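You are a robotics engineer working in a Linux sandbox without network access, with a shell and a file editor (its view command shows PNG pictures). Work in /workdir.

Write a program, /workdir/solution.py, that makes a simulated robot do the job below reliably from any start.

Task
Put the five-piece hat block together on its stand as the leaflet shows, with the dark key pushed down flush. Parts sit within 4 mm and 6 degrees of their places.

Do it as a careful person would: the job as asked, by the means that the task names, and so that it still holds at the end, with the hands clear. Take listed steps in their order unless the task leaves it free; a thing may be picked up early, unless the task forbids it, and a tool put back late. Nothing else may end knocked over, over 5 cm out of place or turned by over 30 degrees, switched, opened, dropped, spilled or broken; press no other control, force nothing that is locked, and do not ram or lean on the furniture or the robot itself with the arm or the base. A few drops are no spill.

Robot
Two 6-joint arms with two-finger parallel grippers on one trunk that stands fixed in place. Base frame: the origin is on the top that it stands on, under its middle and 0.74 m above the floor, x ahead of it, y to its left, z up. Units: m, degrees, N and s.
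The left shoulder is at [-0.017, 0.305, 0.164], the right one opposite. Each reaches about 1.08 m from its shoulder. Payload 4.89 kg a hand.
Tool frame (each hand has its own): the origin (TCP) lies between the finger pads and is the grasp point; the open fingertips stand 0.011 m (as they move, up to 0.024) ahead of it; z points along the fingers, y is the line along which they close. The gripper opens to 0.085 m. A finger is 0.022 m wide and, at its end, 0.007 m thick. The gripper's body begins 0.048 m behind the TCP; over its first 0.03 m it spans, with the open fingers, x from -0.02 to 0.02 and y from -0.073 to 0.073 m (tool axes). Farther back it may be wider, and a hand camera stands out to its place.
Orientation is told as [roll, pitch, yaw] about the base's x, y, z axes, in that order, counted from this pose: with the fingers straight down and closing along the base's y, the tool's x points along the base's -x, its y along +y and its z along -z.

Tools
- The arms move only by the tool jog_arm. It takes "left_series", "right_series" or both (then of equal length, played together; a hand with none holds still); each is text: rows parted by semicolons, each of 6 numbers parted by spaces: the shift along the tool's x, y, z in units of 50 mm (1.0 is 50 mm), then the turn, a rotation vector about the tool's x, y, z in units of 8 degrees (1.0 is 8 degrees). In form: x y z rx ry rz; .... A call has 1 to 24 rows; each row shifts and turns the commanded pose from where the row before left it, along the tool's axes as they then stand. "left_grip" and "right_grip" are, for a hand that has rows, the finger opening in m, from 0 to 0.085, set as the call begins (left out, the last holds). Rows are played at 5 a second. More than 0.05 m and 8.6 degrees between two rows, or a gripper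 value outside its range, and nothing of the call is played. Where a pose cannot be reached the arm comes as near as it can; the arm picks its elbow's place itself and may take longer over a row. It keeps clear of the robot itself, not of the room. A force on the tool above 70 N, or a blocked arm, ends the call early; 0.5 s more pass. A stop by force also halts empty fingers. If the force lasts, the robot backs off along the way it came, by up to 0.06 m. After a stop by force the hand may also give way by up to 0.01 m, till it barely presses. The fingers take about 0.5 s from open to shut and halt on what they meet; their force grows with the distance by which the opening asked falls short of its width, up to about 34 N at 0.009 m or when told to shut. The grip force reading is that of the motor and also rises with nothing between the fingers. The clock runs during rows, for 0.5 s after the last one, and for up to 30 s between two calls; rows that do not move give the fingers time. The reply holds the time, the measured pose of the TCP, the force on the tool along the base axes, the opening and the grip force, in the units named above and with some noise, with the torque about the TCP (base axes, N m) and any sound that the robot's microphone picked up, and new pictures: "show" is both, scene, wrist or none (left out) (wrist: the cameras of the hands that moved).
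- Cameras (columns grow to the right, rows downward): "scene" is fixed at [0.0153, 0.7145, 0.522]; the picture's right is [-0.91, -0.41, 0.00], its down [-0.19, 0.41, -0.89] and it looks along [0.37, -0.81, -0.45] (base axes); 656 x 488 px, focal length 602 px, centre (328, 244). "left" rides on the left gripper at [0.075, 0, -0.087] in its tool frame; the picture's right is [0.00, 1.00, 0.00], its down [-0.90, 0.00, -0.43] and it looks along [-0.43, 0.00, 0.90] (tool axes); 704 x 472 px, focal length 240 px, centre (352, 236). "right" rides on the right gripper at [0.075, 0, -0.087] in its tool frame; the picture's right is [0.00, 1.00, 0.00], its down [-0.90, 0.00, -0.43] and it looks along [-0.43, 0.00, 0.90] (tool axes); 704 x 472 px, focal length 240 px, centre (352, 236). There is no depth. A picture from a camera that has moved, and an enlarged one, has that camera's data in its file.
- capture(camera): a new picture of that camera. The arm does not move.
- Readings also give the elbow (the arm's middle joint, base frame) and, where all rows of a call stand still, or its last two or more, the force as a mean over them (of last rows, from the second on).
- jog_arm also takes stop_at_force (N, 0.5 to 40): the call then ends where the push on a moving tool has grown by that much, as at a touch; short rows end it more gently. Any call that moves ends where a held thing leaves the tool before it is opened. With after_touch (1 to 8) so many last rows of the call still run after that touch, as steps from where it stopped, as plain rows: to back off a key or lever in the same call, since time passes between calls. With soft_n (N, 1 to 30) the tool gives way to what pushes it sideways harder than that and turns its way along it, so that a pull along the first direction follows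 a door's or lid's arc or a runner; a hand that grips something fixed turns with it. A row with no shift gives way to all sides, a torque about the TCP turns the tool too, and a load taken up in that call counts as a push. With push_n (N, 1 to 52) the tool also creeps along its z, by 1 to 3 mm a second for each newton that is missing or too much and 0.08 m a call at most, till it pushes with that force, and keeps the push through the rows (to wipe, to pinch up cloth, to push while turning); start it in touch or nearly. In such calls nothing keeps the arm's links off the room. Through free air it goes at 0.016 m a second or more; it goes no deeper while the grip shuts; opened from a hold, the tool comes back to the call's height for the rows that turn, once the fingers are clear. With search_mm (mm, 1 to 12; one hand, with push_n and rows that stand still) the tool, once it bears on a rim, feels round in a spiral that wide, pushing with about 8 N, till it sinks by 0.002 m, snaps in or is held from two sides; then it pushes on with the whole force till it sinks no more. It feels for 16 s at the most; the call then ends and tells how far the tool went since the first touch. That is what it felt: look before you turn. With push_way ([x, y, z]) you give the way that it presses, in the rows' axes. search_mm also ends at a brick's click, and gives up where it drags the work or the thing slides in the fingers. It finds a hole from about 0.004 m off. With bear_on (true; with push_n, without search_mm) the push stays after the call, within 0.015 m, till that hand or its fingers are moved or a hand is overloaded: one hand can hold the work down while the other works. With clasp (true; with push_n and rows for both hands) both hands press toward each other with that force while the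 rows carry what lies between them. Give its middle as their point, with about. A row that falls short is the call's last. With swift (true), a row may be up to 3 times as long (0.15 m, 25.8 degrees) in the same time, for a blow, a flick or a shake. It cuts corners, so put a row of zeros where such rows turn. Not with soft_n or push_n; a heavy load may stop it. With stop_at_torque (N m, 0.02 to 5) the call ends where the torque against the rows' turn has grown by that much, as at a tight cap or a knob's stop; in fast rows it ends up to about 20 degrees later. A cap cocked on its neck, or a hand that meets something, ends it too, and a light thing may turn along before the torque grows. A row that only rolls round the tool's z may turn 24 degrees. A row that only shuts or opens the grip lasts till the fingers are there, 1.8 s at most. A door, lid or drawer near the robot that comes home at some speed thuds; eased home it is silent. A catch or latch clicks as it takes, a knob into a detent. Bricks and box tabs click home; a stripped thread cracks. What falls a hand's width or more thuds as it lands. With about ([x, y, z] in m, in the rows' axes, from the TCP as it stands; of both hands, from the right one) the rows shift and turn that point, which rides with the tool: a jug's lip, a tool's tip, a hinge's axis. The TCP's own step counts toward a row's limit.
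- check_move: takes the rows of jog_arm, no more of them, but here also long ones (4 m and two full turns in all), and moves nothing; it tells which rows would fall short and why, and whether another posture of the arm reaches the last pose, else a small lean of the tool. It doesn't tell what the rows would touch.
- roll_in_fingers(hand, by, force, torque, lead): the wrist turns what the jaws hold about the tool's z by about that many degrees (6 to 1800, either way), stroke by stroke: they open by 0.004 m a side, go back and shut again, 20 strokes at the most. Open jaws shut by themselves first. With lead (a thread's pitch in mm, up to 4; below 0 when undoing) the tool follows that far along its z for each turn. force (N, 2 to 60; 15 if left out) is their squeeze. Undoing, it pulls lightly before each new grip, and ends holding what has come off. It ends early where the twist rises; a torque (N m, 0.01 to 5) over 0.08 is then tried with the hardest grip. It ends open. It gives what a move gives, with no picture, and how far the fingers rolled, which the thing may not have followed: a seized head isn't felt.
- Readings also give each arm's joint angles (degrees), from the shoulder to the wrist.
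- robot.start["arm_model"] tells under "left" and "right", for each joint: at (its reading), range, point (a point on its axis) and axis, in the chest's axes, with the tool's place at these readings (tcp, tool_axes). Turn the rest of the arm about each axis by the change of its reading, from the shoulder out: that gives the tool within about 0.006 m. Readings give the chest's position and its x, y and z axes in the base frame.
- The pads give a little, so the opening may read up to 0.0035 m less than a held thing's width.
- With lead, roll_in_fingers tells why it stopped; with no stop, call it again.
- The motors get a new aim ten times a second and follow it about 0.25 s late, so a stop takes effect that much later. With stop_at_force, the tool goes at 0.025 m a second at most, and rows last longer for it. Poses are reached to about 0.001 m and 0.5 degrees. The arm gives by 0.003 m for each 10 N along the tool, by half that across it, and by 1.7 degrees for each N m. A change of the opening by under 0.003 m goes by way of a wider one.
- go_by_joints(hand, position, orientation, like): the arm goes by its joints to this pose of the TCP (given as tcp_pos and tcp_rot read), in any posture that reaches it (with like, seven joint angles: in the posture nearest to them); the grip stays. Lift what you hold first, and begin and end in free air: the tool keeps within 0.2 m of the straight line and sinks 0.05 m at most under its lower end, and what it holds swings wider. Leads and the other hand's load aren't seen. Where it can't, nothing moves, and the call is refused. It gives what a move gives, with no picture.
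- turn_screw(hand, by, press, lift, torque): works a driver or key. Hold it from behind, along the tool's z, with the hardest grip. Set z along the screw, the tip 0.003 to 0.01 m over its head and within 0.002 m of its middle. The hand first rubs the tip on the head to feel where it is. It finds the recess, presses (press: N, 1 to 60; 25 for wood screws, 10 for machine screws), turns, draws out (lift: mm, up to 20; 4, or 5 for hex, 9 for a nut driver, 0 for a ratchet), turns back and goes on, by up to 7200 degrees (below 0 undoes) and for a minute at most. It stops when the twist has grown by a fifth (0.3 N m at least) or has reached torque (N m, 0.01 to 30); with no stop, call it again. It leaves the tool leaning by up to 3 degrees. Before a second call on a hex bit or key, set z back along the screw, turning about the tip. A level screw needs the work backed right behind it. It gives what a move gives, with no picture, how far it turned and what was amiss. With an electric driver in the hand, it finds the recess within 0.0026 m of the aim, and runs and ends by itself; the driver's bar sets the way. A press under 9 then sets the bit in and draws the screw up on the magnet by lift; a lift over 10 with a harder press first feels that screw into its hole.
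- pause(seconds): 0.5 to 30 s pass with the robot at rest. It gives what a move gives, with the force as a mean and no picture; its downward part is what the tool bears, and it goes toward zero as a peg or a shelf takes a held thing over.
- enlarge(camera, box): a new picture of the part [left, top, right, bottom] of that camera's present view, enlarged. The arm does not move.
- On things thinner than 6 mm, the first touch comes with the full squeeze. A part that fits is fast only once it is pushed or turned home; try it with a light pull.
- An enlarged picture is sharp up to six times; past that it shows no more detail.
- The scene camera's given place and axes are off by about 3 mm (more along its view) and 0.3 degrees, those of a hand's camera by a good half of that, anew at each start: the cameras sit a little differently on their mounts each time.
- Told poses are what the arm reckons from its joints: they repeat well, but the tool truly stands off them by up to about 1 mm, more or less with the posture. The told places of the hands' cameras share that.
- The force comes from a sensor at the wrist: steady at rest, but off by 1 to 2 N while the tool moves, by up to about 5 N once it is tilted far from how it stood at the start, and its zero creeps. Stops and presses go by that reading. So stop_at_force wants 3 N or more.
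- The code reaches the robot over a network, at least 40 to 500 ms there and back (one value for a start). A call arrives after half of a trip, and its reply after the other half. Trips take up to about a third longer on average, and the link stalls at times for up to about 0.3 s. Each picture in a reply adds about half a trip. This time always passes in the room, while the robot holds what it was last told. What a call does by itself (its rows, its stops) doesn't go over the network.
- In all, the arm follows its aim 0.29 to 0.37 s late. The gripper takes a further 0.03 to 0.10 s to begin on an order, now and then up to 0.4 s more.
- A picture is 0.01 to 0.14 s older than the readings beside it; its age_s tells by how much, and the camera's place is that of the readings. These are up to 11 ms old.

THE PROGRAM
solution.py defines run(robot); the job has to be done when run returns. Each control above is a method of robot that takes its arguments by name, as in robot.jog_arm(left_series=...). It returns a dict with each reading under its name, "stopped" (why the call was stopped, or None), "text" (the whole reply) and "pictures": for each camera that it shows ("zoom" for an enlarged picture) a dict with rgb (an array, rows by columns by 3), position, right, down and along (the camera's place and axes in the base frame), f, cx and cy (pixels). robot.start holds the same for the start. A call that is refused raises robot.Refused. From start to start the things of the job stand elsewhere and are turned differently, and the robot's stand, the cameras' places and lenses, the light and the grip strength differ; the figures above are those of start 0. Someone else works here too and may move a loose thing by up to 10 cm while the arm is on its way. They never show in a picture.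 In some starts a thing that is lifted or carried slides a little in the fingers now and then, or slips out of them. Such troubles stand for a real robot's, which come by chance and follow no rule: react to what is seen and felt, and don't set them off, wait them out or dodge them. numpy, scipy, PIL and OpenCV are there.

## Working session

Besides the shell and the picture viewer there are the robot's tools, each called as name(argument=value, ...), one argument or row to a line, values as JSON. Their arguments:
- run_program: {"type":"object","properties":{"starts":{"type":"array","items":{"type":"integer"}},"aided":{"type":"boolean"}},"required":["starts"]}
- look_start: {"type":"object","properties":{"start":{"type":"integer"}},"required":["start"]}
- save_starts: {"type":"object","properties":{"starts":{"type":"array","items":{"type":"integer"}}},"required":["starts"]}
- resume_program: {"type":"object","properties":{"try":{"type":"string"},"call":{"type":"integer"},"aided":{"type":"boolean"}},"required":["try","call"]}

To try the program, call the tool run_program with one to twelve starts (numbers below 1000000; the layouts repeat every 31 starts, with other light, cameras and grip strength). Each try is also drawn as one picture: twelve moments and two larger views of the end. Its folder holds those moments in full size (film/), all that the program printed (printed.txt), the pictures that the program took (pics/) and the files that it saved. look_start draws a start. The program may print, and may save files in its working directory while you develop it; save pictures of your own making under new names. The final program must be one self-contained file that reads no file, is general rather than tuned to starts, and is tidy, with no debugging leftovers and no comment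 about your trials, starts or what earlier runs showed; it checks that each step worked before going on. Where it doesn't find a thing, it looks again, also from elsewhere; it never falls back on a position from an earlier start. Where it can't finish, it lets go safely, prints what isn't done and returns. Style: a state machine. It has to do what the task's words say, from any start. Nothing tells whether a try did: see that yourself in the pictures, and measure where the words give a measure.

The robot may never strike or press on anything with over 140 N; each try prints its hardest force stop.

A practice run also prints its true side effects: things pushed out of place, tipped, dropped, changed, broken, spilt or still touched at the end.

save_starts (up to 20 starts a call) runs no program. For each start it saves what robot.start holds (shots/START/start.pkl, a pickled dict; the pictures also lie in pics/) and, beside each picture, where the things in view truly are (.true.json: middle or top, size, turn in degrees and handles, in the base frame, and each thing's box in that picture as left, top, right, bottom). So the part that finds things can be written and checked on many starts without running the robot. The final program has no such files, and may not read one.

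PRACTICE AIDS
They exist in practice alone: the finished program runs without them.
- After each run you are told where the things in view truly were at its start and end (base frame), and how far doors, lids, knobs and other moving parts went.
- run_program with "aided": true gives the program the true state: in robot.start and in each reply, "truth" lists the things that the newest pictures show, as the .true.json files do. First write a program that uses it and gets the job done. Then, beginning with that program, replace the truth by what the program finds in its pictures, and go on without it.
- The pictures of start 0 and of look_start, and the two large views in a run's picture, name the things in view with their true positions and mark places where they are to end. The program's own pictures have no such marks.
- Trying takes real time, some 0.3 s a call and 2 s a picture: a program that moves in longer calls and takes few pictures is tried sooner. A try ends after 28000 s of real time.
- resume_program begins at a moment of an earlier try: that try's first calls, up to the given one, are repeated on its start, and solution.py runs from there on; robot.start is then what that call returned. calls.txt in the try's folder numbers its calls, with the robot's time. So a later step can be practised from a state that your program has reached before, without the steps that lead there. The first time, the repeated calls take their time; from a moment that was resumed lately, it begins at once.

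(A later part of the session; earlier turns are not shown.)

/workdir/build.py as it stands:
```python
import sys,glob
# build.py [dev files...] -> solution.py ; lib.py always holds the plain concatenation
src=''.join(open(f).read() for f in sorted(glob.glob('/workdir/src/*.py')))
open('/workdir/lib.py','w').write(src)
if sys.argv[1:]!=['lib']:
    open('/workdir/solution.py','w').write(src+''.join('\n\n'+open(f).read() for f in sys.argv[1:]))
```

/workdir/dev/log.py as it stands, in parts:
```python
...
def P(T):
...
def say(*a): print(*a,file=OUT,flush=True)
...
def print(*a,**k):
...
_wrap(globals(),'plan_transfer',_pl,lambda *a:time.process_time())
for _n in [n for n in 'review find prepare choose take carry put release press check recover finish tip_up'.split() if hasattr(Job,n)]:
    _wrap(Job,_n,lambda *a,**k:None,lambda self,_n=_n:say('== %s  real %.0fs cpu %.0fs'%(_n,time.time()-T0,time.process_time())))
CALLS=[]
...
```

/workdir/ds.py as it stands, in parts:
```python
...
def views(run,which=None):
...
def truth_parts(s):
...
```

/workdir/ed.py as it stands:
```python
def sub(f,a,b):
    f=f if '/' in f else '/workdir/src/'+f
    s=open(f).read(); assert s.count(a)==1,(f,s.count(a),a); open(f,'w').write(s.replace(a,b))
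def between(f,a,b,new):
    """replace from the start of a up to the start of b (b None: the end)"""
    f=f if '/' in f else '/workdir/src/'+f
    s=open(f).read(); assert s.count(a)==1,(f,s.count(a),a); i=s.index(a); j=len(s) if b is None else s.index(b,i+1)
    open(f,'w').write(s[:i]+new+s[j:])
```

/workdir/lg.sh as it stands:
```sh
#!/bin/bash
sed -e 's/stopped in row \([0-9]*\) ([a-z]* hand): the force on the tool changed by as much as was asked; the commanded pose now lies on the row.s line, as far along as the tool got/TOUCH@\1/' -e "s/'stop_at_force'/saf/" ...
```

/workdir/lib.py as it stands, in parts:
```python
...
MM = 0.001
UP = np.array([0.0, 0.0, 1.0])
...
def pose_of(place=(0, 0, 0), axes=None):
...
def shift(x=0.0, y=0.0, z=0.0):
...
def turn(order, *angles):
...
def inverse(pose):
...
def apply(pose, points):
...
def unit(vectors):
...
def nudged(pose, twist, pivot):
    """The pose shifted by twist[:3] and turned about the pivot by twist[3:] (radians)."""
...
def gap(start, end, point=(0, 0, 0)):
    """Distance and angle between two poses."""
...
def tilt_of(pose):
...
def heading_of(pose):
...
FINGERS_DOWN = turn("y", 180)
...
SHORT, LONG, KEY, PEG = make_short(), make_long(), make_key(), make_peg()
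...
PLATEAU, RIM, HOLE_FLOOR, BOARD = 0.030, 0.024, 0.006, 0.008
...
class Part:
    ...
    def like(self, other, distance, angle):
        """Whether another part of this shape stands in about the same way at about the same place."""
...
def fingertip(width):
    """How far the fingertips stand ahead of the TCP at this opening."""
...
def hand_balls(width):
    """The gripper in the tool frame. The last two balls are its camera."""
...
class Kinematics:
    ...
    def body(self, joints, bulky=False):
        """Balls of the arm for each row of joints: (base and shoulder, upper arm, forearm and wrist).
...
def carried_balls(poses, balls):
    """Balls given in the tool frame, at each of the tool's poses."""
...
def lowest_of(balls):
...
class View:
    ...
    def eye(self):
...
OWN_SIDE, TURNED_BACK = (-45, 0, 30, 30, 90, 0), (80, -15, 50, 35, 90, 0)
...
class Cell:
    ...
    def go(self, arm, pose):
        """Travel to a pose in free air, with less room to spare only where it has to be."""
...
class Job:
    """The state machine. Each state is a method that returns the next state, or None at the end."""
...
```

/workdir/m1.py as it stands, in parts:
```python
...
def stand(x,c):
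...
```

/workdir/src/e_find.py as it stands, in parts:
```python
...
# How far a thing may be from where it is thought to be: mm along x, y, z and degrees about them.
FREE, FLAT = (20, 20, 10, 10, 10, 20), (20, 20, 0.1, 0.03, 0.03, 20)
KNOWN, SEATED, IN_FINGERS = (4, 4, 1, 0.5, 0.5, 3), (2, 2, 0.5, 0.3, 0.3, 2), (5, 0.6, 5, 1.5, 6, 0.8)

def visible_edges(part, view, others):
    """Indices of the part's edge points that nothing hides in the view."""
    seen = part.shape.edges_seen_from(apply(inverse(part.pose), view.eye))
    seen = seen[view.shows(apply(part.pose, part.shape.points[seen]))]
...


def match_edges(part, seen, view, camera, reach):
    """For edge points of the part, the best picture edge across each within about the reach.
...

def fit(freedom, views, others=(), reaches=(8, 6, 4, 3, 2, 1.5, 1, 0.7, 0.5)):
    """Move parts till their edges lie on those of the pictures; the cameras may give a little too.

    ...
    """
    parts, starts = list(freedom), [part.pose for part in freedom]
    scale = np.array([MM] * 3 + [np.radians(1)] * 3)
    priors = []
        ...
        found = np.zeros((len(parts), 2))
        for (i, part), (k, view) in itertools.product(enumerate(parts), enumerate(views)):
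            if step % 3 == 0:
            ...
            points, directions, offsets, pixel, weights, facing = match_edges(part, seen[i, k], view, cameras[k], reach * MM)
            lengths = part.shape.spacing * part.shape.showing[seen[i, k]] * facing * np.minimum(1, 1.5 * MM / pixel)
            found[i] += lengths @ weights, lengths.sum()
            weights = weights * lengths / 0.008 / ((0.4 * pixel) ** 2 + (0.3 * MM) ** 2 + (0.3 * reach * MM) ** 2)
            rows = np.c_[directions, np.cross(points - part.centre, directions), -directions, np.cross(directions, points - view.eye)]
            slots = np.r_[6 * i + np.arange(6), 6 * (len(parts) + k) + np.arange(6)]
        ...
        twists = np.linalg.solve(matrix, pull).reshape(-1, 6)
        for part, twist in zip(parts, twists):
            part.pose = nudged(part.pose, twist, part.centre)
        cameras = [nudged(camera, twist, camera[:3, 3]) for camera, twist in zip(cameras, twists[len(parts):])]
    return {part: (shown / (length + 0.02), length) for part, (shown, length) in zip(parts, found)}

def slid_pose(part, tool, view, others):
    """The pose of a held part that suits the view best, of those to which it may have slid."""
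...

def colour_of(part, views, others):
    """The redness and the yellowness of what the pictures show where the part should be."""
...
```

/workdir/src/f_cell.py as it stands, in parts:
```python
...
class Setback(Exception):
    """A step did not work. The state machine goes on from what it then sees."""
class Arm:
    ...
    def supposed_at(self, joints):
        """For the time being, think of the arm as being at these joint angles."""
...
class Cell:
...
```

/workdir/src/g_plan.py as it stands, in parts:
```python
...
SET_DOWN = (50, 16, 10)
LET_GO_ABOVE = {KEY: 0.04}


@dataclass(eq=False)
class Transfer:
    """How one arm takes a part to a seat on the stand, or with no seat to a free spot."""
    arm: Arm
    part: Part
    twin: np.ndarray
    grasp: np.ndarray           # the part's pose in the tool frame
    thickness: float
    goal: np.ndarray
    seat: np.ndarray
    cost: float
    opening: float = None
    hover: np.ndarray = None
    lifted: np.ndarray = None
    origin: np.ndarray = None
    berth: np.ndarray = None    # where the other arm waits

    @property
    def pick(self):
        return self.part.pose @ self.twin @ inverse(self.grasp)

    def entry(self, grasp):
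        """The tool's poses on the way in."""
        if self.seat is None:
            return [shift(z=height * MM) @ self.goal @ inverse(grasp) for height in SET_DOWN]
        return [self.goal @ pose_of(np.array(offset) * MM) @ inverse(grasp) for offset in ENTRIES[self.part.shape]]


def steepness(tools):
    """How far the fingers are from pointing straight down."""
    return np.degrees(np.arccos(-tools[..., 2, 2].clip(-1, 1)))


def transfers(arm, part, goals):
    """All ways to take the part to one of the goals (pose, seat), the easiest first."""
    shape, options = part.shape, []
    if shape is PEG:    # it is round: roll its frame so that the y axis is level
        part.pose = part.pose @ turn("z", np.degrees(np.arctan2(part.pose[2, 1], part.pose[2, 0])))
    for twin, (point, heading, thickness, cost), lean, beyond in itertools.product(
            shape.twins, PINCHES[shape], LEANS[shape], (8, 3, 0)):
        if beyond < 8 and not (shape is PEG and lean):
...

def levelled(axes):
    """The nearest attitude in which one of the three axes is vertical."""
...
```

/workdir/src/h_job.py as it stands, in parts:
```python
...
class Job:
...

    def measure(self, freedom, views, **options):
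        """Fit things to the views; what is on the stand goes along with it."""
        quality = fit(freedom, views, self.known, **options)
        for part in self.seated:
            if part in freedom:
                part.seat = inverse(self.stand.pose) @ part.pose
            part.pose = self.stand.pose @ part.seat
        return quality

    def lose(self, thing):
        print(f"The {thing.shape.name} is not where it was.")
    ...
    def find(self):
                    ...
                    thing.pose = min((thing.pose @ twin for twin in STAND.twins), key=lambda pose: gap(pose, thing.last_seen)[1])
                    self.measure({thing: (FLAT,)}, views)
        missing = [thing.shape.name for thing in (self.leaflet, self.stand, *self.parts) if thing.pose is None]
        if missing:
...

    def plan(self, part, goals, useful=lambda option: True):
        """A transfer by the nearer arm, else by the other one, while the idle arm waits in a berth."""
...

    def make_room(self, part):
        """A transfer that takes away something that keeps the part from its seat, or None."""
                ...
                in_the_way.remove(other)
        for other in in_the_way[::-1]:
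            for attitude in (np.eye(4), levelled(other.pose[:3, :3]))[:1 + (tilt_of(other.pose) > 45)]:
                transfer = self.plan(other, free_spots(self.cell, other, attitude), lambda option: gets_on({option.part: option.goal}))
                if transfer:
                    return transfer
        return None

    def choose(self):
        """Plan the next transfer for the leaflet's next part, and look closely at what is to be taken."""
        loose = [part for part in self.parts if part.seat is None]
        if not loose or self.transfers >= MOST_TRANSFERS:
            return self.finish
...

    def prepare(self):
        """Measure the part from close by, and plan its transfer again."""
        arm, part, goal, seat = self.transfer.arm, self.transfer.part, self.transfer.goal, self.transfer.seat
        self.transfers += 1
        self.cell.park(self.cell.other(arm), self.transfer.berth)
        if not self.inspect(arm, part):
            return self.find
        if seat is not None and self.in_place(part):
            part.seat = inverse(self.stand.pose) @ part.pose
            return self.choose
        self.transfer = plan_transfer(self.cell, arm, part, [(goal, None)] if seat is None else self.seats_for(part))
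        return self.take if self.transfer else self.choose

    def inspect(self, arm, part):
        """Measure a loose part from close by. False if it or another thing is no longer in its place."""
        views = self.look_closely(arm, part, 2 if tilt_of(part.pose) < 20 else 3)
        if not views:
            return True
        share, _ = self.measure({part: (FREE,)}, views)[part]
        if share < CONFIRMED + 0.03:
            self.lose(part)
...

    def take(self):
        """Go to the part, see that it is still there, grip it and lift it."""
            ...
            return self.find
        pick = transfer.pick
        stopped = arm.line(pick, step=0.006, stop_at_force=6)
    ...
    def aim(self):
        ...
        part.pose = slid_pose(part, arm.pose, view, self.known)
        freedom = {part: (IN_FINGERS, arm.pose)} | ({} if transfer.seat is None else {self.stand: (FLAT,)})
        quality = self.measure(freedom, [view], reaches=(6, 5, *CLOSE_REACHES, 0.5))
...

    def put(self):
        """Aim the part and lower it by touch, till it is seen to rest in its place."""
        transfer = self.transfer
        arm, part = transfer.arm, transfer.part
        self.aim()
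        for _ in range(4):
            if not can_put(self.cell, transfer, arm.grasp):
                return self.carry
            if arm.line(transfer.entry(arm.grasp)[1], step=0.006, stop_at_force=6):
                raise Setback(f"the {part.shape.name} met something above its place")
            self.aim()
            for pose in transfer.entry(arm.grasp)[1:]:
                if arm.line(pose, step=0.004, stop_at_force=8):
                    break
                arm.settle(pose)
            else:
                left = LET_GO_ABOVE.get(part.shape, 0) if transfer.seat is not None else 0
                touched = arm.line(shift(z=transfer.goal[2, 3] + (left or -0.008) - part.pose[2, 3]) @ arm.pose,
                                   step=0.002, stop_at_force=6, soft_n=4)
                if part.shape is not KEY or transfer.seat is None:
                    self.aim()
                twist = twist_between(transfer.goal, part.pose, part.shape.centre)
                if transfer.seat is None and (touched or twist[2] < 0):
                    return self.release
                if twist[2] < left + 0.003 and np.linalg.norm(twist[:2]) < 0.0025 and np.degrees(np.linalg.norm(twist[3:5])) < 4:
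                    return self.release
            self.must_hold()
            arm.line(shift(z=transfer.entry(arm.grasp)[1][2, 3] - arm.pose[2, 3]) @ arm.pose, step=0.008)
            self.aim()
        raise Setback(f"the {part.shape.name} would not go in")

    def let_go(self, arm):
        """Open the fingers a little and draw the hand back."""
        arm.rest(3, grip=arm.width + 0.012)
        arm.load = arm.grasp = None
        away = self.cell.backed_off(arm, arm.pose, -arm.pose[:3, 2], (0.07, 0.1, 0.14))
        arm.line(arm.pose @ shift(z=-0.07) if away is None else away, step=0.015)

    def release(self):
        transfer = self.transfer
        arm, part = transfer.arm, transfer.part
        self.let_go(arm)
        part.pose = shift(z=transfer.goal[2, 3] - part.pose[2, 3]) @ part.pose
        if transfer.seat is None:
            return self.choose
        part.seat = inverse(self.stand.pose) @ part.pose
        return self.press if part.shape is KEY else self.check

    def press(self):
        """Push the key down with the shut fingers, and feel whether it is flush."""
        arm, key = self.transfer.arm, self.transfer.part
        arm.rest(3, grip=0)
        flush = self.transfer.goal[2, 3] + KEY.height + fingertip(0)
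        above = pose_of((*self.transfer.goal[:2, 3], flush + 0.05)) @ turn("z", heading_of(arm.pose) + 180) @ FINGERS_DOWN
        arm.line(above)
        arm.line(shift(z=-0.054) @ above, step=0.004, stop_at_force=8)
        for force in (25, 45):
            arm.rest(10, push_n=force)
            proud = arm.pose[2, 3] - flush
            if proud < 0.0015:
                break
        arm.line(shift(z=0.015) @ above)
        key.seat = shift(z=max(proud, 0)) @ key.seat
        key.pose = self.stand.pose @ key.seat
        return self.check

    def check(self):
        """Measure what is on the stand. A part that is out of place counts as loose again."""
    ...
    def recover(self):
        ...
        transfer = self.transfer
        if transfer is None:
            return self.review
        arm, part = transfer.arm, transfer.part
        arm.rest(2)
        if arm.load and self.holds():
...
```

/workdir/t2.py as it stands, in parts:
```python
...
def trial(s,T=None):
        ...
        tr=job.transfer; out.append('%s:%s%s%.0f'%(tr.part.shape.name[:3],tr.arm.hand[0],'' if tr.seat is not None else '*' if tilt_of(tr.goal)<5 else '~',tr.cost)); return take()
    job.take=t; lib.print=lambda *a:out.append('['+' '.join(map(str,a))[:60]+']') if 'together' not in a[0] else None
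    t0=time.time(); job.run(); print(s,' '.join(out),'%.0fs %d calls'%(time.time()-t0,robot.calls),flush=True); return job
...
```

```bash
cd /workdir && python3 - <<'E'
from ed import *
# ---- finding
between('e_find.py','FREE, FLAT =','\n\ndef visible_edges','''FREE, KNOWN, SEATED = (20, 20, 10, 10, 10, 20), (4, 4, 1, 0.5, 0.5, 3), (2, 2, 0.5, 0.3, 0.3, 2)
FLAT, STILL = (20, 20, 0.1, 0.03, 0.03, 20), (4, 4, 0.1, 0.03, 0.03, 1)
IN_FINGERS = (1.2, 0.6, 3, 1.5, 2, 0.8)
''')
between('e_find.py','def fit(','    scale = np','''def fit(freedom, views, others=(), reaches=(8, 6, 4, 3, 2, 1.5, 1, 0.7, 0.5), riders=()):
    """Move parts till their edges lie on those of the pictures; the cameras may give a little too.

    freedom maps each part to how far it may be off: (x, y, z in mm, turns about x, y, z), along
    the base's axes or along those given after it. The riders move as one with the last part.
    Returns for each part the share of its edges in view that the pictures confirm, and how many
    metres of edge are in view.
    """
    parts, starts = list(freedom), [part.pose for part in freedom]
    bodies = [*enumerate(parts), *((len(parts) - 1, rider) for rider in riders)]
''')
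between('e_find.py','''        for (i, part), (k, view) in''','''            lengths = part''','''        pivots = [part.centre for part in parts]
        for (i, part), (k, view) in itertools.product(bodies, enumerate(views)):
            if step % 3 == 0:
                seen[part, k] = visible_edges(part, view, {*parts, *others})
            edges = seen[part, k]
            if len(edges) < 4:
                continue
            points, directions, offsets, pixel, weights, facing = match_edges(part, edges, view, cameras[k], reach * MM)
''')
sub('e_find.py','part.shape.showing[seen[i, k]]','part.shape.showing[edges]')
sub('e_find.py','np.cross(points - part.centre, directions)','np.cross(points - pivots[i], directions)')
sub('e_find.py','''        for part, twist in zip(parts, twists):
            part.pose = nudged(part.pose, twist, part.centre)
''','''        for i, part in bodies:
            part.pose = nudged(part.pose, twists[i], pivots[i])
''')
between('e_find.py','def slid_pose','def colour_of','''def hanging(tool):
    """The frame at the TCP whose y axis is that of the fingers and whose z axis points down."""
    across = unit(np.cross(tool[:3, 1], -UP))
    return pose_of(tool[:3, 3], np.stack([across, tool[:3, 1], np.cross(across, tool[:3, 1])], 1))


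def slid_pose(part, tool, view, others):
    """The pose of a held part: as before, unless the view clearly shows that it has slid."""
    frame, others, ranked = hanging(tool), [other for other in others if other is not part], []
    for x, z, angle in itertools.product((0, -8, 8), (0, 10, 20), (0, -12, 12)):
        start = frame @ shift(x * MM, 0, z * MM) @ turn("y", angle) @ inverse(frame) @ part.pose
        trial = Part(part.shape, start)
        share, _ = fit({trial: (IN_FINGERS, frame)}, [view], others, (6, 5, 4, 3, 2, 1.5, 1, 0.7))[trial]
        distance, angle = gap(part.pose, trial.pose, apply(inverse(part.pose), tool[:3, 3]))
        ranked.append((share - 2 * distance - 0.002 * angle - 0.06 * bool(ranked), trial.pose if ranked else start))
    return max(ranked, key=lambda entry: entry[0])[1]


''')
# ---- planning
sub('g_plan.py','''LET_GO_ABOVE = {KEY: 0.04}
''','''LET_GO_ABOVE = {KEY: 0.04}              # the fingers cannot follow it all the way
DEEP_ENOUGH = {PEG: 0.012, KEY: 0.08}   # from this height above its seat it cannot go astray
''')
sub('g_plan.py','''def levelled(axes):''','''@dataclass(eq=False)
class Tipping:
    """How one arm stands up a long piece that lies on its side, which is too wide to be gripped.

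    The fingertips press on its upper side, close to its foot, and roll it over the edge below.
    """
    arm: Arm
    part: Part
    side: int                   # which way round the hand is
    lag: float                  # how far the hand leans toward the crown at first
    opening: float = 0.036
    hover: np.ndarray = None
    berth: np.ndarray = None

    @property
    def sense(self):
        """1 if the piece lies on its flat side, -1 if on its round one."""
        return np.sign(self.part.pose[2, 1])

    def rolled(self, angle):
        edge = shift(y=0.051 - 0.029 * self.sense)
        return self.part.pose @ edge @ turn("x", -self.sense * angle) @ inverse(edge)

    def tool(self, angle, depth=0.0):
        """The tool's pose when the piece has rolled so far, with the fingertips so deep in its side."""
        x, z = self.side * UP, np.array([0, -self.sense, 0])
        spot = shift(y=0.050 + (0.028 - depth) * self.sense, z=0.009) @ turn("x", self.sense * (self.lag + 0.45 * angle))
        corner = shift(x=0.011 * self.side, z=fingertip(self.opening))
        return self.rolled(angle) @ spot @ pose_of(axes=np.stack([x, np.cross(z, x), z], 1)) @ inverse(corner)


def plan_tipping(cell, arm, part):
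    """A way to stand the piece up for which there is room, or None."""
    others = [thing for thing in cell.things if thing is not part and thing.pose is not None and thing.shape.height > BOARD]
    for lag, side in itertools.product((5, 15, 28), (1, -1)):
        tipping = Tipping(arm, part, side, lag)
        if any(thing.distance(apply(tipping.rolled(angle), LONG.skin[LONG.skin[:, 2] < 0.03])) < 0.004
               for thing in others for angle in (60, 90)):
            continue
        tipping.hover = shift(z=0.06) @ tipping.tool(0)
        path = [tipping.hover, *map(tipping.tool, range(0, 76, 5))]
        path += [path[-1] @ shift(z=-back) for back in (0.03, 0.06, 0.09)]
        joints = arm.model.joints(path)
        if (cell.is_free(arm, joints, slack=0.002, width=tipping.opening, touching=[part]) and np.abs(np.diff(joints, axis=0)).max() < 30
                and cell.route(arm, joints[0], slack=0.008, width=tipping.opening)):
            return tipping
    return None


def lies_flat(part):
    return part.shape is LONG and tilt_of(part.pose) > 60


def levelled(axes):''')
# ---- job
between('h_job.py','''    def measure(self''','''    def lose(self''','''    def measure(self, freedom, views, **options):
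        """Fit things to the views. What is on the stand goes along with it, unless it is fitted by itself."""
        riders = [part for part in self.seated if part not in freedom] if self.stand in freedom else []
        quality = fit(freedom, views, self.known, riders=riders, **options)
        for part in self.seated:
            part.seat = inverse(self.stand.pose) @ part.pose
        return quality

''')
sub('h_job.py','''                    self.measure({thing: (FLAT,)}, views)
''','''                    for part in self.seated:
                        part.pose = thing.pose @ part.seat
                    self.measure({thing: (FLAT,)}, views)
''')
between('h_job.py','''    def plan(self, part, goals''','''    def make_room''','''    def plan(self, planner, part, *details):
        """A move by the nearer arm, else by the other one, while the idle arm waits in a berth."""
        cell = self.cell
        for posture, arm in itertools.product((OWN_SIDE, TURNED_BACK), self.arms_for(part)):
            idle = cell.other(arm)
            berth = cell.berth(idle, posture)
            with arm.supposed_at(cell.berth(arm)), idle.supposed_at(berth):
                move = planner(cell, arm, part, *details)
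            if move:
                move.berth = berth
                return move
        return None

    def advance(self, part, depth=2):
        """The part's next move: to its seat, else to a spot from which it gets there in fewer steps."""
        def leads_on(steps):
            def useful(option):
                with supposing({part: option.goal}):
                    return self.advance(part, steps) is not None
            return useful

        if lies_flat(part):
            return self.plan(plan_tipping, part)
        move = self.plan(plan_transfer, part, self.seats_for(part))
        if move is None and depth > 0:
            move = self.plan(plan_transfer, part, free_spots(self.cell, part, np.eye(4)), leads_on(0))
        if move is None and depth > 1 and tilt_of(part.pose) > 45:
            spots = free_spots(self.cell, part, levelled(part.pose[:3, :3]))
            move = self.plan(plan_transfer, part, spots, leads_on(part.shape is not PEG))
        return move

''')
between('h_job.py','''        for other in in_the_way[::-1]:''','''    def choose''','''        for other in in_the_way[::-1]:
            if lies_flat(other):
                return self.plan(plan_tipping, other)
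            for attitude in (np.eye(4), levelled(other.pose[:3, :3]))[:1 + (tilt_of(other.pose) > 45)]:
                spots = free_spots(self.cell, other, attitude)
                move = self.plan(plan_transfer, other, spots, lambda option: gets_on({option.part: option.goal}))
                if move:
                    return move
        return None

''')
between('h_job.py','''    def prepare(self):''','''    def inspect''','''    def prepare(self):
        """Measure the part from close by, and plan its move again."""
        cell, move = self.cell, self.transfer
        arm, part = move.arm, move.part
        self.transfers += 1
        cell.park(cell.other(arm), move.berth)
        if not self.inspect(arm, part):
            return self.find
        if isinstance(move, Tipping):
            self.transfer = plan_tipping(cell, arm, part)
        elif move.seat is None:
            self.transfer = plan_transfer(cell, arm, part, [(move.goal, None)])
        elif self.in_place(part):
            part.seat = inverse(self.stand.pose) @ part.pose
            return self.choose
        else:
            self.transfer = plan_transfer(cell, arm, part, self.seats_for(part))
        return self.approach if self.transfer else self.choose

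''')
between('h_job.py','''    def take(self):''','''        pick = transfer.pick''','''    def approach(self):
        """Go to the part and see that it is still there."""
        cell, move = self.cell, self.transfer
        arm, part = move.arm, move.part
        arm.rest(3, grip=move.opening)
        cell.go(arm, move.hover)
        arm.rest(1)
        before = Part(part.shape, part.pose)
        view = cell.picture(arm, apply(part.pose, part.shape.corners))
        share, _ = self.measure({part: (KNOWN,)}, [view], reaches=CLOSE_REACHES)[part]
        if share < CONFIRMED or not part.like(before, 0.006, 8):
            self.lose(part)
            return self.find
        return self.tip_up if isinstance(move, Tipping) else self.take

    def tip_up(self):
        """Roll a long piece onto its foot."""
        tipping = self.transfer
        arm, part = tipping.arm, tipping.part
        stopped = arm.line(tipping.tool(0, -0.008), step=0.006, stop_at_force=6)
        if stopped or not arm.line(tipping.tool(0, 0.006), step=0.002, stop_at_force=4):
            raise Setback("the fingers did not find the long piece's side")
        touch = (arm.pose - tipping.tool(0))[:3, 3] @ part.pose[:3, 1] * -tipping.sense
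        path = [tipping.tool(angle, touch + np.interp(angle, (10, 50), (0.004, 0.0005))) for angle in (0, 0, *range(0, 76, 2))]
        stopped = arm.play(path)
        arm.line(arm.pose @ shift(z=-0.02), step=0.002)
        arm.line(arm.pose @ shift(z=-0.07))
        if stopped:
            raise Setback("the long piece would not roll")
        part.pose = tipping.rolled(tilt_of(part.pose))
        part.lose()
        return self.find

    def take(self):
        """Grip the part and lift it."""
        transfer = self.transfer
        arm, part = transfer.arm, transfer.part
''')
sub('h_job.py','''{part: (IN_FINGERS, arm.pose)} | ({} if transfer.seat is None else {self.stand: (FLAT,)})''','''{part: (IN_FINGERS, hanging(arm.pose))} | ({} if transfer.seat is None else {self.stand: (STILL,)})''')
between('h_job.py','''    def put(self):''','''    def let_go''','''    def put(self):
        """Aim the part and lower it by touch, till it is felt to be in its place."""
        transfer = self.transfer
        arm, part = transfer.arm, transfer.part
        for _ in range(3):
            self.aim()
            if not can_put(self.cell, transfer, arm.grasp):
                return self.carry
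            if arm.line(transfer.entry(arm.grasp)[1], step=0.006, stop_at_force=6):
                raise Setback(f"the {part.shape.name} met something above its place")
            self.aim()
            if self.lower():
                self.must_hold()
                return self.release
            arm.line(shift(z=transfer.entry(arm.grasp)[1][2, 3] - arm.pose[2, 3]) @ arm.pose, step=0.008)
        raise Setback(f"the {part.shape.name} would not go in")

    def lower(self):
        """Take the part the last of the way. True if it went down far enough."""
        transfer = self.transfer
        arm, part = transfer.arm, transfer.part

        def height():
            return part.pose[2, 3] - transfer.goal[2, 3]

        for pose in transfer.entry(arm.grasp)[1:]:
            if arm.line(pose, step=0.004, stop_at_force=8):
                return False
            arm.settle(pose)
        end = -0.008 if transfer.seat is None else LET_GO_ABOVE.get(part.shape, -0.008)
        arm.line(shift(z=end - height()) @ arm.pose, step=0.002, stop_at_force=6, soft_n=4)
        if transfer.seat is None:
            return True
        if part.shape is PEG and height() > 0.005:
            arm.rest(5, push_n=12, search_mm=5, push_way=(-arm.pose[2, :3]).tolist())
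        return height() < DEEP_ENOUGH.get(part.shape, 0.004)

''')
between('h_job.py','''    def release(self):''','''        for force in (25, 45):''','''    def release(self):
        transfer = self.transfer
        arm, part = transfer.arm, transfer.part
        self.let_go(arm)
        if transfer.seat is not None and part.shape is KEY:
            return self.press
        part.pose = shift(z=transfer.goal[2, 3] - part.pose[2, 3]) @ part.pose
        if transfer.seat is None:
            return self.choose
        part.seat = inverse(self.stand.pose) @ part.pose
        return self.check

    def press(self):
        """Push the key down with the shut fingers, and feel whether it is flush."""
        arm, key, goal = self.transfer.arm, self.transfer.part, self.transfer.goal
        arm.rest(3, grip=0)
        flush = goal[2, 3] + KEY.height + fingertip(0)
        down = pose_of((*goal[:2, 3], flush)) @ turn("z", heading_of(arm.pose) + 180) @ FINGERS_DOWN
        above = shift(z=key.pose[2, 3] - goal[2, 3] + 0.012) @ down
        arm.line(above)
        arm.line(shift(z=-0.004) @ down, step=0.004, stop_at_force=8)
''')
between('h_job.py','''        arm.line(shift(z=0.015) @ above)''','''        return self.check

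    def check''','''        arm.line(shift(z=0.015) @ above)
        key.pose = shift(z=max(proud, 0)) @ goal
        key.seat = inverse(self.stand.pose) @ key.pose
''')
sub('h_job.py','''        if transfer is None:
            return self.review
        arm, part = transfer.arm, transfer.part
''','''        if transfer is None:
            return self.review
        arm, part = transfer.arm, transfer.part
''')
sub('/workdir/dev/log.py',"'review find prepare choose take","'review find prepare choose approach take")
sub('/workdir/t2.py',"    job.take=t;","""    tip=job.tip_up
    def tp():
        tr=job.transfer; out.append('tip:%s'%tr.arm.hand[0]); tr.arm.play([tr.tool(0,-.03),*map(tr.tool,range(0,76,5))]); tr.arm.line(tr.arm.pose@shift(z=-.09)); tr.part.pose=tr.rolled(tilt_of(tr.part.pose)); return job.choose
    job.tip_up=tp
    job.take=t;""")
E
python3 build.py lib; python3 - <<'E'
import json,pickle
import sys; sys.path.insert(0,'/workdir')
from ds import *
print([ (p.shape.name,(p.centre*1000).round()) for p in truth_parts(6)])
E
grep -h -i "long" runs/008_start6/printed.txt | head -5 | cut -c1-200; grep -h "search long" runs/008_start6/log.txt runs/007_start6/log.txt 2>/dev/null | head -4
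```

```text
[('stand', array([295., 110.,  15.])), ('collar', array([281., 376.,  20.])), ('peg', array([281., 376.,  32.])), ('long piece', array([ 174., -206.,   63.])), ('short piece', array([ 482., -239.,   55.])), ('long piece', array([ 346., -416.,   29.])), ('short piece', array([ 301., -196.,   63.])), ('key', array([106., -20.,  55.])), ('leaflet', array([541.,  83., 133.])), ('piece board', array([ 300., -185.,    4.])), ('collar board', array([281., 376.,   4.]))]
```

```bash
cd /workdir && cat > dev/tip.py <<'E'
def _choose(self):
    flat=[p for p in self.parts if lies_flat(p)]
    say('flat',[P(p.pose) for p in flat])
    if not flat or self.transfers>=2: return self.finish
    self.transfer=self.advance(flat[0]); say('tipping',self.transfer and (self.transfer.arm.hand,self.transfer.side,self.transfer.lag))
    return self.prepare if self.transfer else self.finish
Job.choose=_choose
_tu=Job.tip_up
def _tip(self):
    t=self.transfer; say('TIP at call',len(CALLS)-1,t.arm.hand,t.side,t.lag,t.part.pose.round(5).tolist()); return _tu(self)
Job.tip_up=_tip
E
python3 build.py dev/log.py dev/tip.py && timeout 300 python3 t2.py 19
```

```text
19 peg:l1 col:l1 sho:r1 sho:r1 lon:r1 lon:r2 key:r0 12s 266 calls
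```

run_program(
  starts=[6],
)

```text
start 6: the program ran to its end; ended at 126 s after 45 calls; force stops 0; side effects: none; picture: runs/017_start6/film.png
truly, at the start (base frame, m): hat block stand middle [0.295, 0.11, 0.015], turned -90.0 degrees; oval block collar middle [0.281, 0.376, 0.02], turned -86.0 degrees; brass block peg middle [0.281, 0.376, 0.032], turned -86.0 degrees; long block piece middle [0.174, -0.206, 0.063], turned 168.0 degrees; short block piece middle [0.482, -0.239, 0.055], turned -98.0 degrees; long block piece middle [0.346, -0.416, 0.029], turned -175.0 degrees; short block piece middle [0.301, -0.196, 0.063], turned 152.0 degrees; dark block key middle [0.106, -0.02, 0.055], turned 151.0 degrees; hat block leaflet middle [0.558, 0.083, 0.133], turned -90.0 degrees; block piece board middle [0.3, -0.185, 0.004], turned -90.0 degrees; collar board middle [0.281, 0.376, 0.01], turned -86.0 degrees
truly, at the end (base frame, m): hat block stand middle [0.295, 0.11, 0.015], turned -90.0 degrees; oval block collar middle [0.281, 0.376, 0.02], turned -86.0 degrees; brass block peg middle [0.281, 0.376, 0.032], turned -86.0 degrees; long block piece middle [0.174, -0.206, 0.063], turned 168.0 degrees; short block piece middle [0.482, -0.239, 0.055], turned -98.0 degrees; long block piece middle [0.346, -0.416, 0.029], turned -175.0 degrees; short block piece middle [0.301, -0.196, 0.063], turned 152.0 degrees; dark block key middle [0.106, -0.02, 0.055], turned 151.0 degrees
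Not done, still to be put in place: peg, collar, short piece, short piece, long piece, long piece, key.
```

```bash
cd /workdir && ./lg.sh 017_start6 | cut -c1-200 | head -30
```

```text
== find real 0s cpu 1s
 search leaflet 9 (553.3 84.1 0.0|-0.0 -0.0 0.4) [536. 84. 133.] m0.57 2.4s
 search stand 9 (295.2 109.3 0.0|0.0 0.0 -0.3) [295. 109. 15.] m0.48 2.3s
 search long piece 9 (223.5 -216.0 10.3|0.4 0.2 77.7) [ 174. -205. 66.] m0.58 3.1s
 search long piece 9 (345.2 -363.2 -23.1|88.7 0.1 -1.1) [ 344. -417. 29.] m0.44 3.0s
 search piece board 9 (298.9 -183.9 -0.1|-0.0 0.0 -0.0) [ 299. -184. 4.] m0.66 2.0s
 search collar board 9 (278.4 377.6 -0.1|0.0 0.0 3.8) [278. 378. 4.] m0.61 2.0s
 search collar 9 (279.9 377.0 5.8|0.3 0.1 3.8) [280. 377. 18.] m0.42 2.3s
 search short piece 9 (329.4 -142.2 8.9|0.2 -0.6 -119.1) [ 299. -197. 65.] m0.57 3.3s
 search short piece 9 (419.1 -231.9 -1.2|-0.3 -0.3 -8.3) [ 481. -241. 54.] m0.52 3.1s
 search key 9 (101.6 -20.2 -5.4|0.1 0.1 61.7) [102. -20. 50.] m0.43 2.5s
 search peg 9 (280.2 377.0 2.6|0.9 0.5 0.2) [280. 377. 27.] m0.35 1.9s
 search peg 13 (280.0 377.2 7.0|0.5 -0.4 -10.2) [280. 377. 31.] m0.48 2.7s
flat ['(345.2 -363.2 -23.1|88.7 0.1 -1.1)']
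tipping None
== finish real 209s cpu 42s
!! Not done, still to be put in place: peg, collar, short piece, short piece, long piece, long piece, key.
```

View /workdir/runs/017_start6/film/00_0s.png

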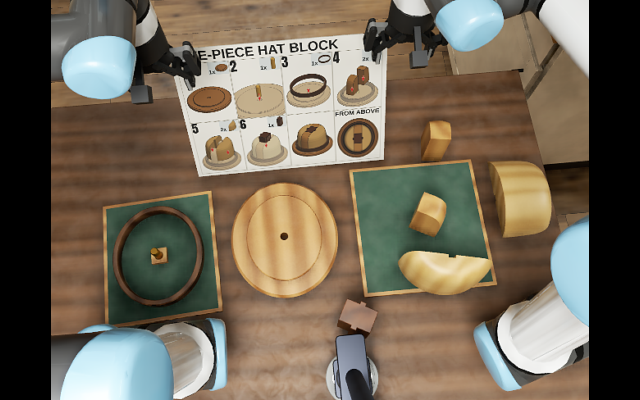

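```bash
cd /workdir && cat > mkfix.py <<'E'
# adds the survey's findings of runs to fix.json
import sys,re,json
F=json.load(open('fix.json'))
for run in sys.argv[1:]:
    s=str(int(run.split('start')[1])%31); rows=[]
    for l in open(f'runs/{run}/log.txt'):
        if l.startswith('== choose') or l.startswith('flat'): break
        m=re.match(r'\s+search (.*?) \d+ \(.*\|(.*)\) \[(.*)\] m([\d.]+)',l)
        if m and float(m[4])>0.33:
            c=[float(x) for x in m[3].split()]
            rows=[r for r in rows if r[0]!=m[1] or sum(abs(a-b) for a,b in zip(r[1],c))>30]+[[m[1],c,[float(x) for x in m[2].split()]]]
    F[s]=rows
json.dump(F,open('fix.json','w'))
E
python3 mkfix.py 017_start6 013_start3; cat > t8.py <<'E'
from why import *
from t4 import setup
np.set_printoptions(precision=0,suppress=True,linewidth=170)
job=setup(6); cell=job.cell
p=[p for p in job.parts if lies_flat(p)][0]
arm=cell.arms[1]
for side in (1,-1):
    t=Tipping(arm,p,side,5)
    for a in (0,40,75):
        T=t.tool(a); q=arm.model.joints(T); hand=carried_balls(T,hand_balls(t.opening))[0]; bulk=np.vstack([b[0] for b in arm.model.body(q,True)])
        print(side,a,T[:3,3]*1000,T[:3,2]*100,q,cell.is_free(arm,q,slack=.002,width=t.opening,touching=[p]),'low',lowest_of(hand)*1000,{th.shape.name[:5]+str(i):int(min(th.distance(hand[:,:3],hand[:,3]),th.distance(bulk[:,:3],bulk[:,3]))*1000) for i,th in enumerate(job.known)})
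E
python3 t8.py
```

```text
[]
1 0 [ 347. -360.   80.] [  -0.    6. -100.] [[ -19.  -21.  148.  126.   87. -108.]] False low 56.55660876153613 {'leafl0': 50, 'stand1': 50, 'long 2': -1, 'long 3': 2, 'piece4': 50, 'colla5': 50, 'colla6': 50, 'short7': 50, 'short8': 50, 'key9': 50, 'peg10': 50}
1 40 [ 348. -314.   67.] [ -1. -31. -95.] [[  9.  -8. 144. 133. 108. -79.]] True low 42.27371087633396 {'leafl0': 50, 'stand1': 50, 'long 2': 50, 'long 3': 30, 'piece4': 34, 'colla5': 50, 'colla6': 50, 'short7': 46, 'short8': 36, 'key9': 50, 'peg10': 50}
1 75 [ 348. -287.   34.] [ -1. -61. -79.] [[ 25.   9. 137. 128. 123. -59.]] False low 10.325117267051716 {'leafl0': 50, 'stand1': 50, 'long 2': 50, 'long 3': 50, 'piece4': 2, 'colla5': 50, 'colla6': 50, 'short7': 30, 'short8': -8, 'key9': 50, 'peg10': 50}
-1 0 [ 347. -360.   80.] [  -0.    6. -100.] [[-19. -21. 148. 126.  87.  72.]] False low 56.55660876153613 {'leafl0': 50, 'stand1': 50, 'long 2': -1, 'long 3': 2, 'piece4': 50, 'colla5': 50, 'colla6': 50, 'short7': 50, 'short8': 50, 'key9': 50, 'peg10': 50}
-1 40 [ 348. -314.   67.] [ -1. -31. -95.] [[  9.  -8. 144. 133. 108. 101.]] True low 42.27371087633396 {'leafl0': 50, 'stand1': 50, 'long 2': 50, 'long 3': 30, 'piece4': 34, 'colla5': 50, 'colla6': 50, 'short7': 46, 'short8': 5, 'key9': 50, 'peg10': 50}
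-1 75 [ 348. -287.   34.] [ -1. -61. -79.] [[ 25.   9. 137. 128. 123. 121.]] False low 10.325117267051716 {'leafl0': 50, 'stand1': 50, 'long 2': 50, 'long 3': 50, 'piece4': 2, 'colla5': 50, 'colla6': 50, 'short7': 30, 'short8': -8, 'key9': 50, 'peg10': 50}
```

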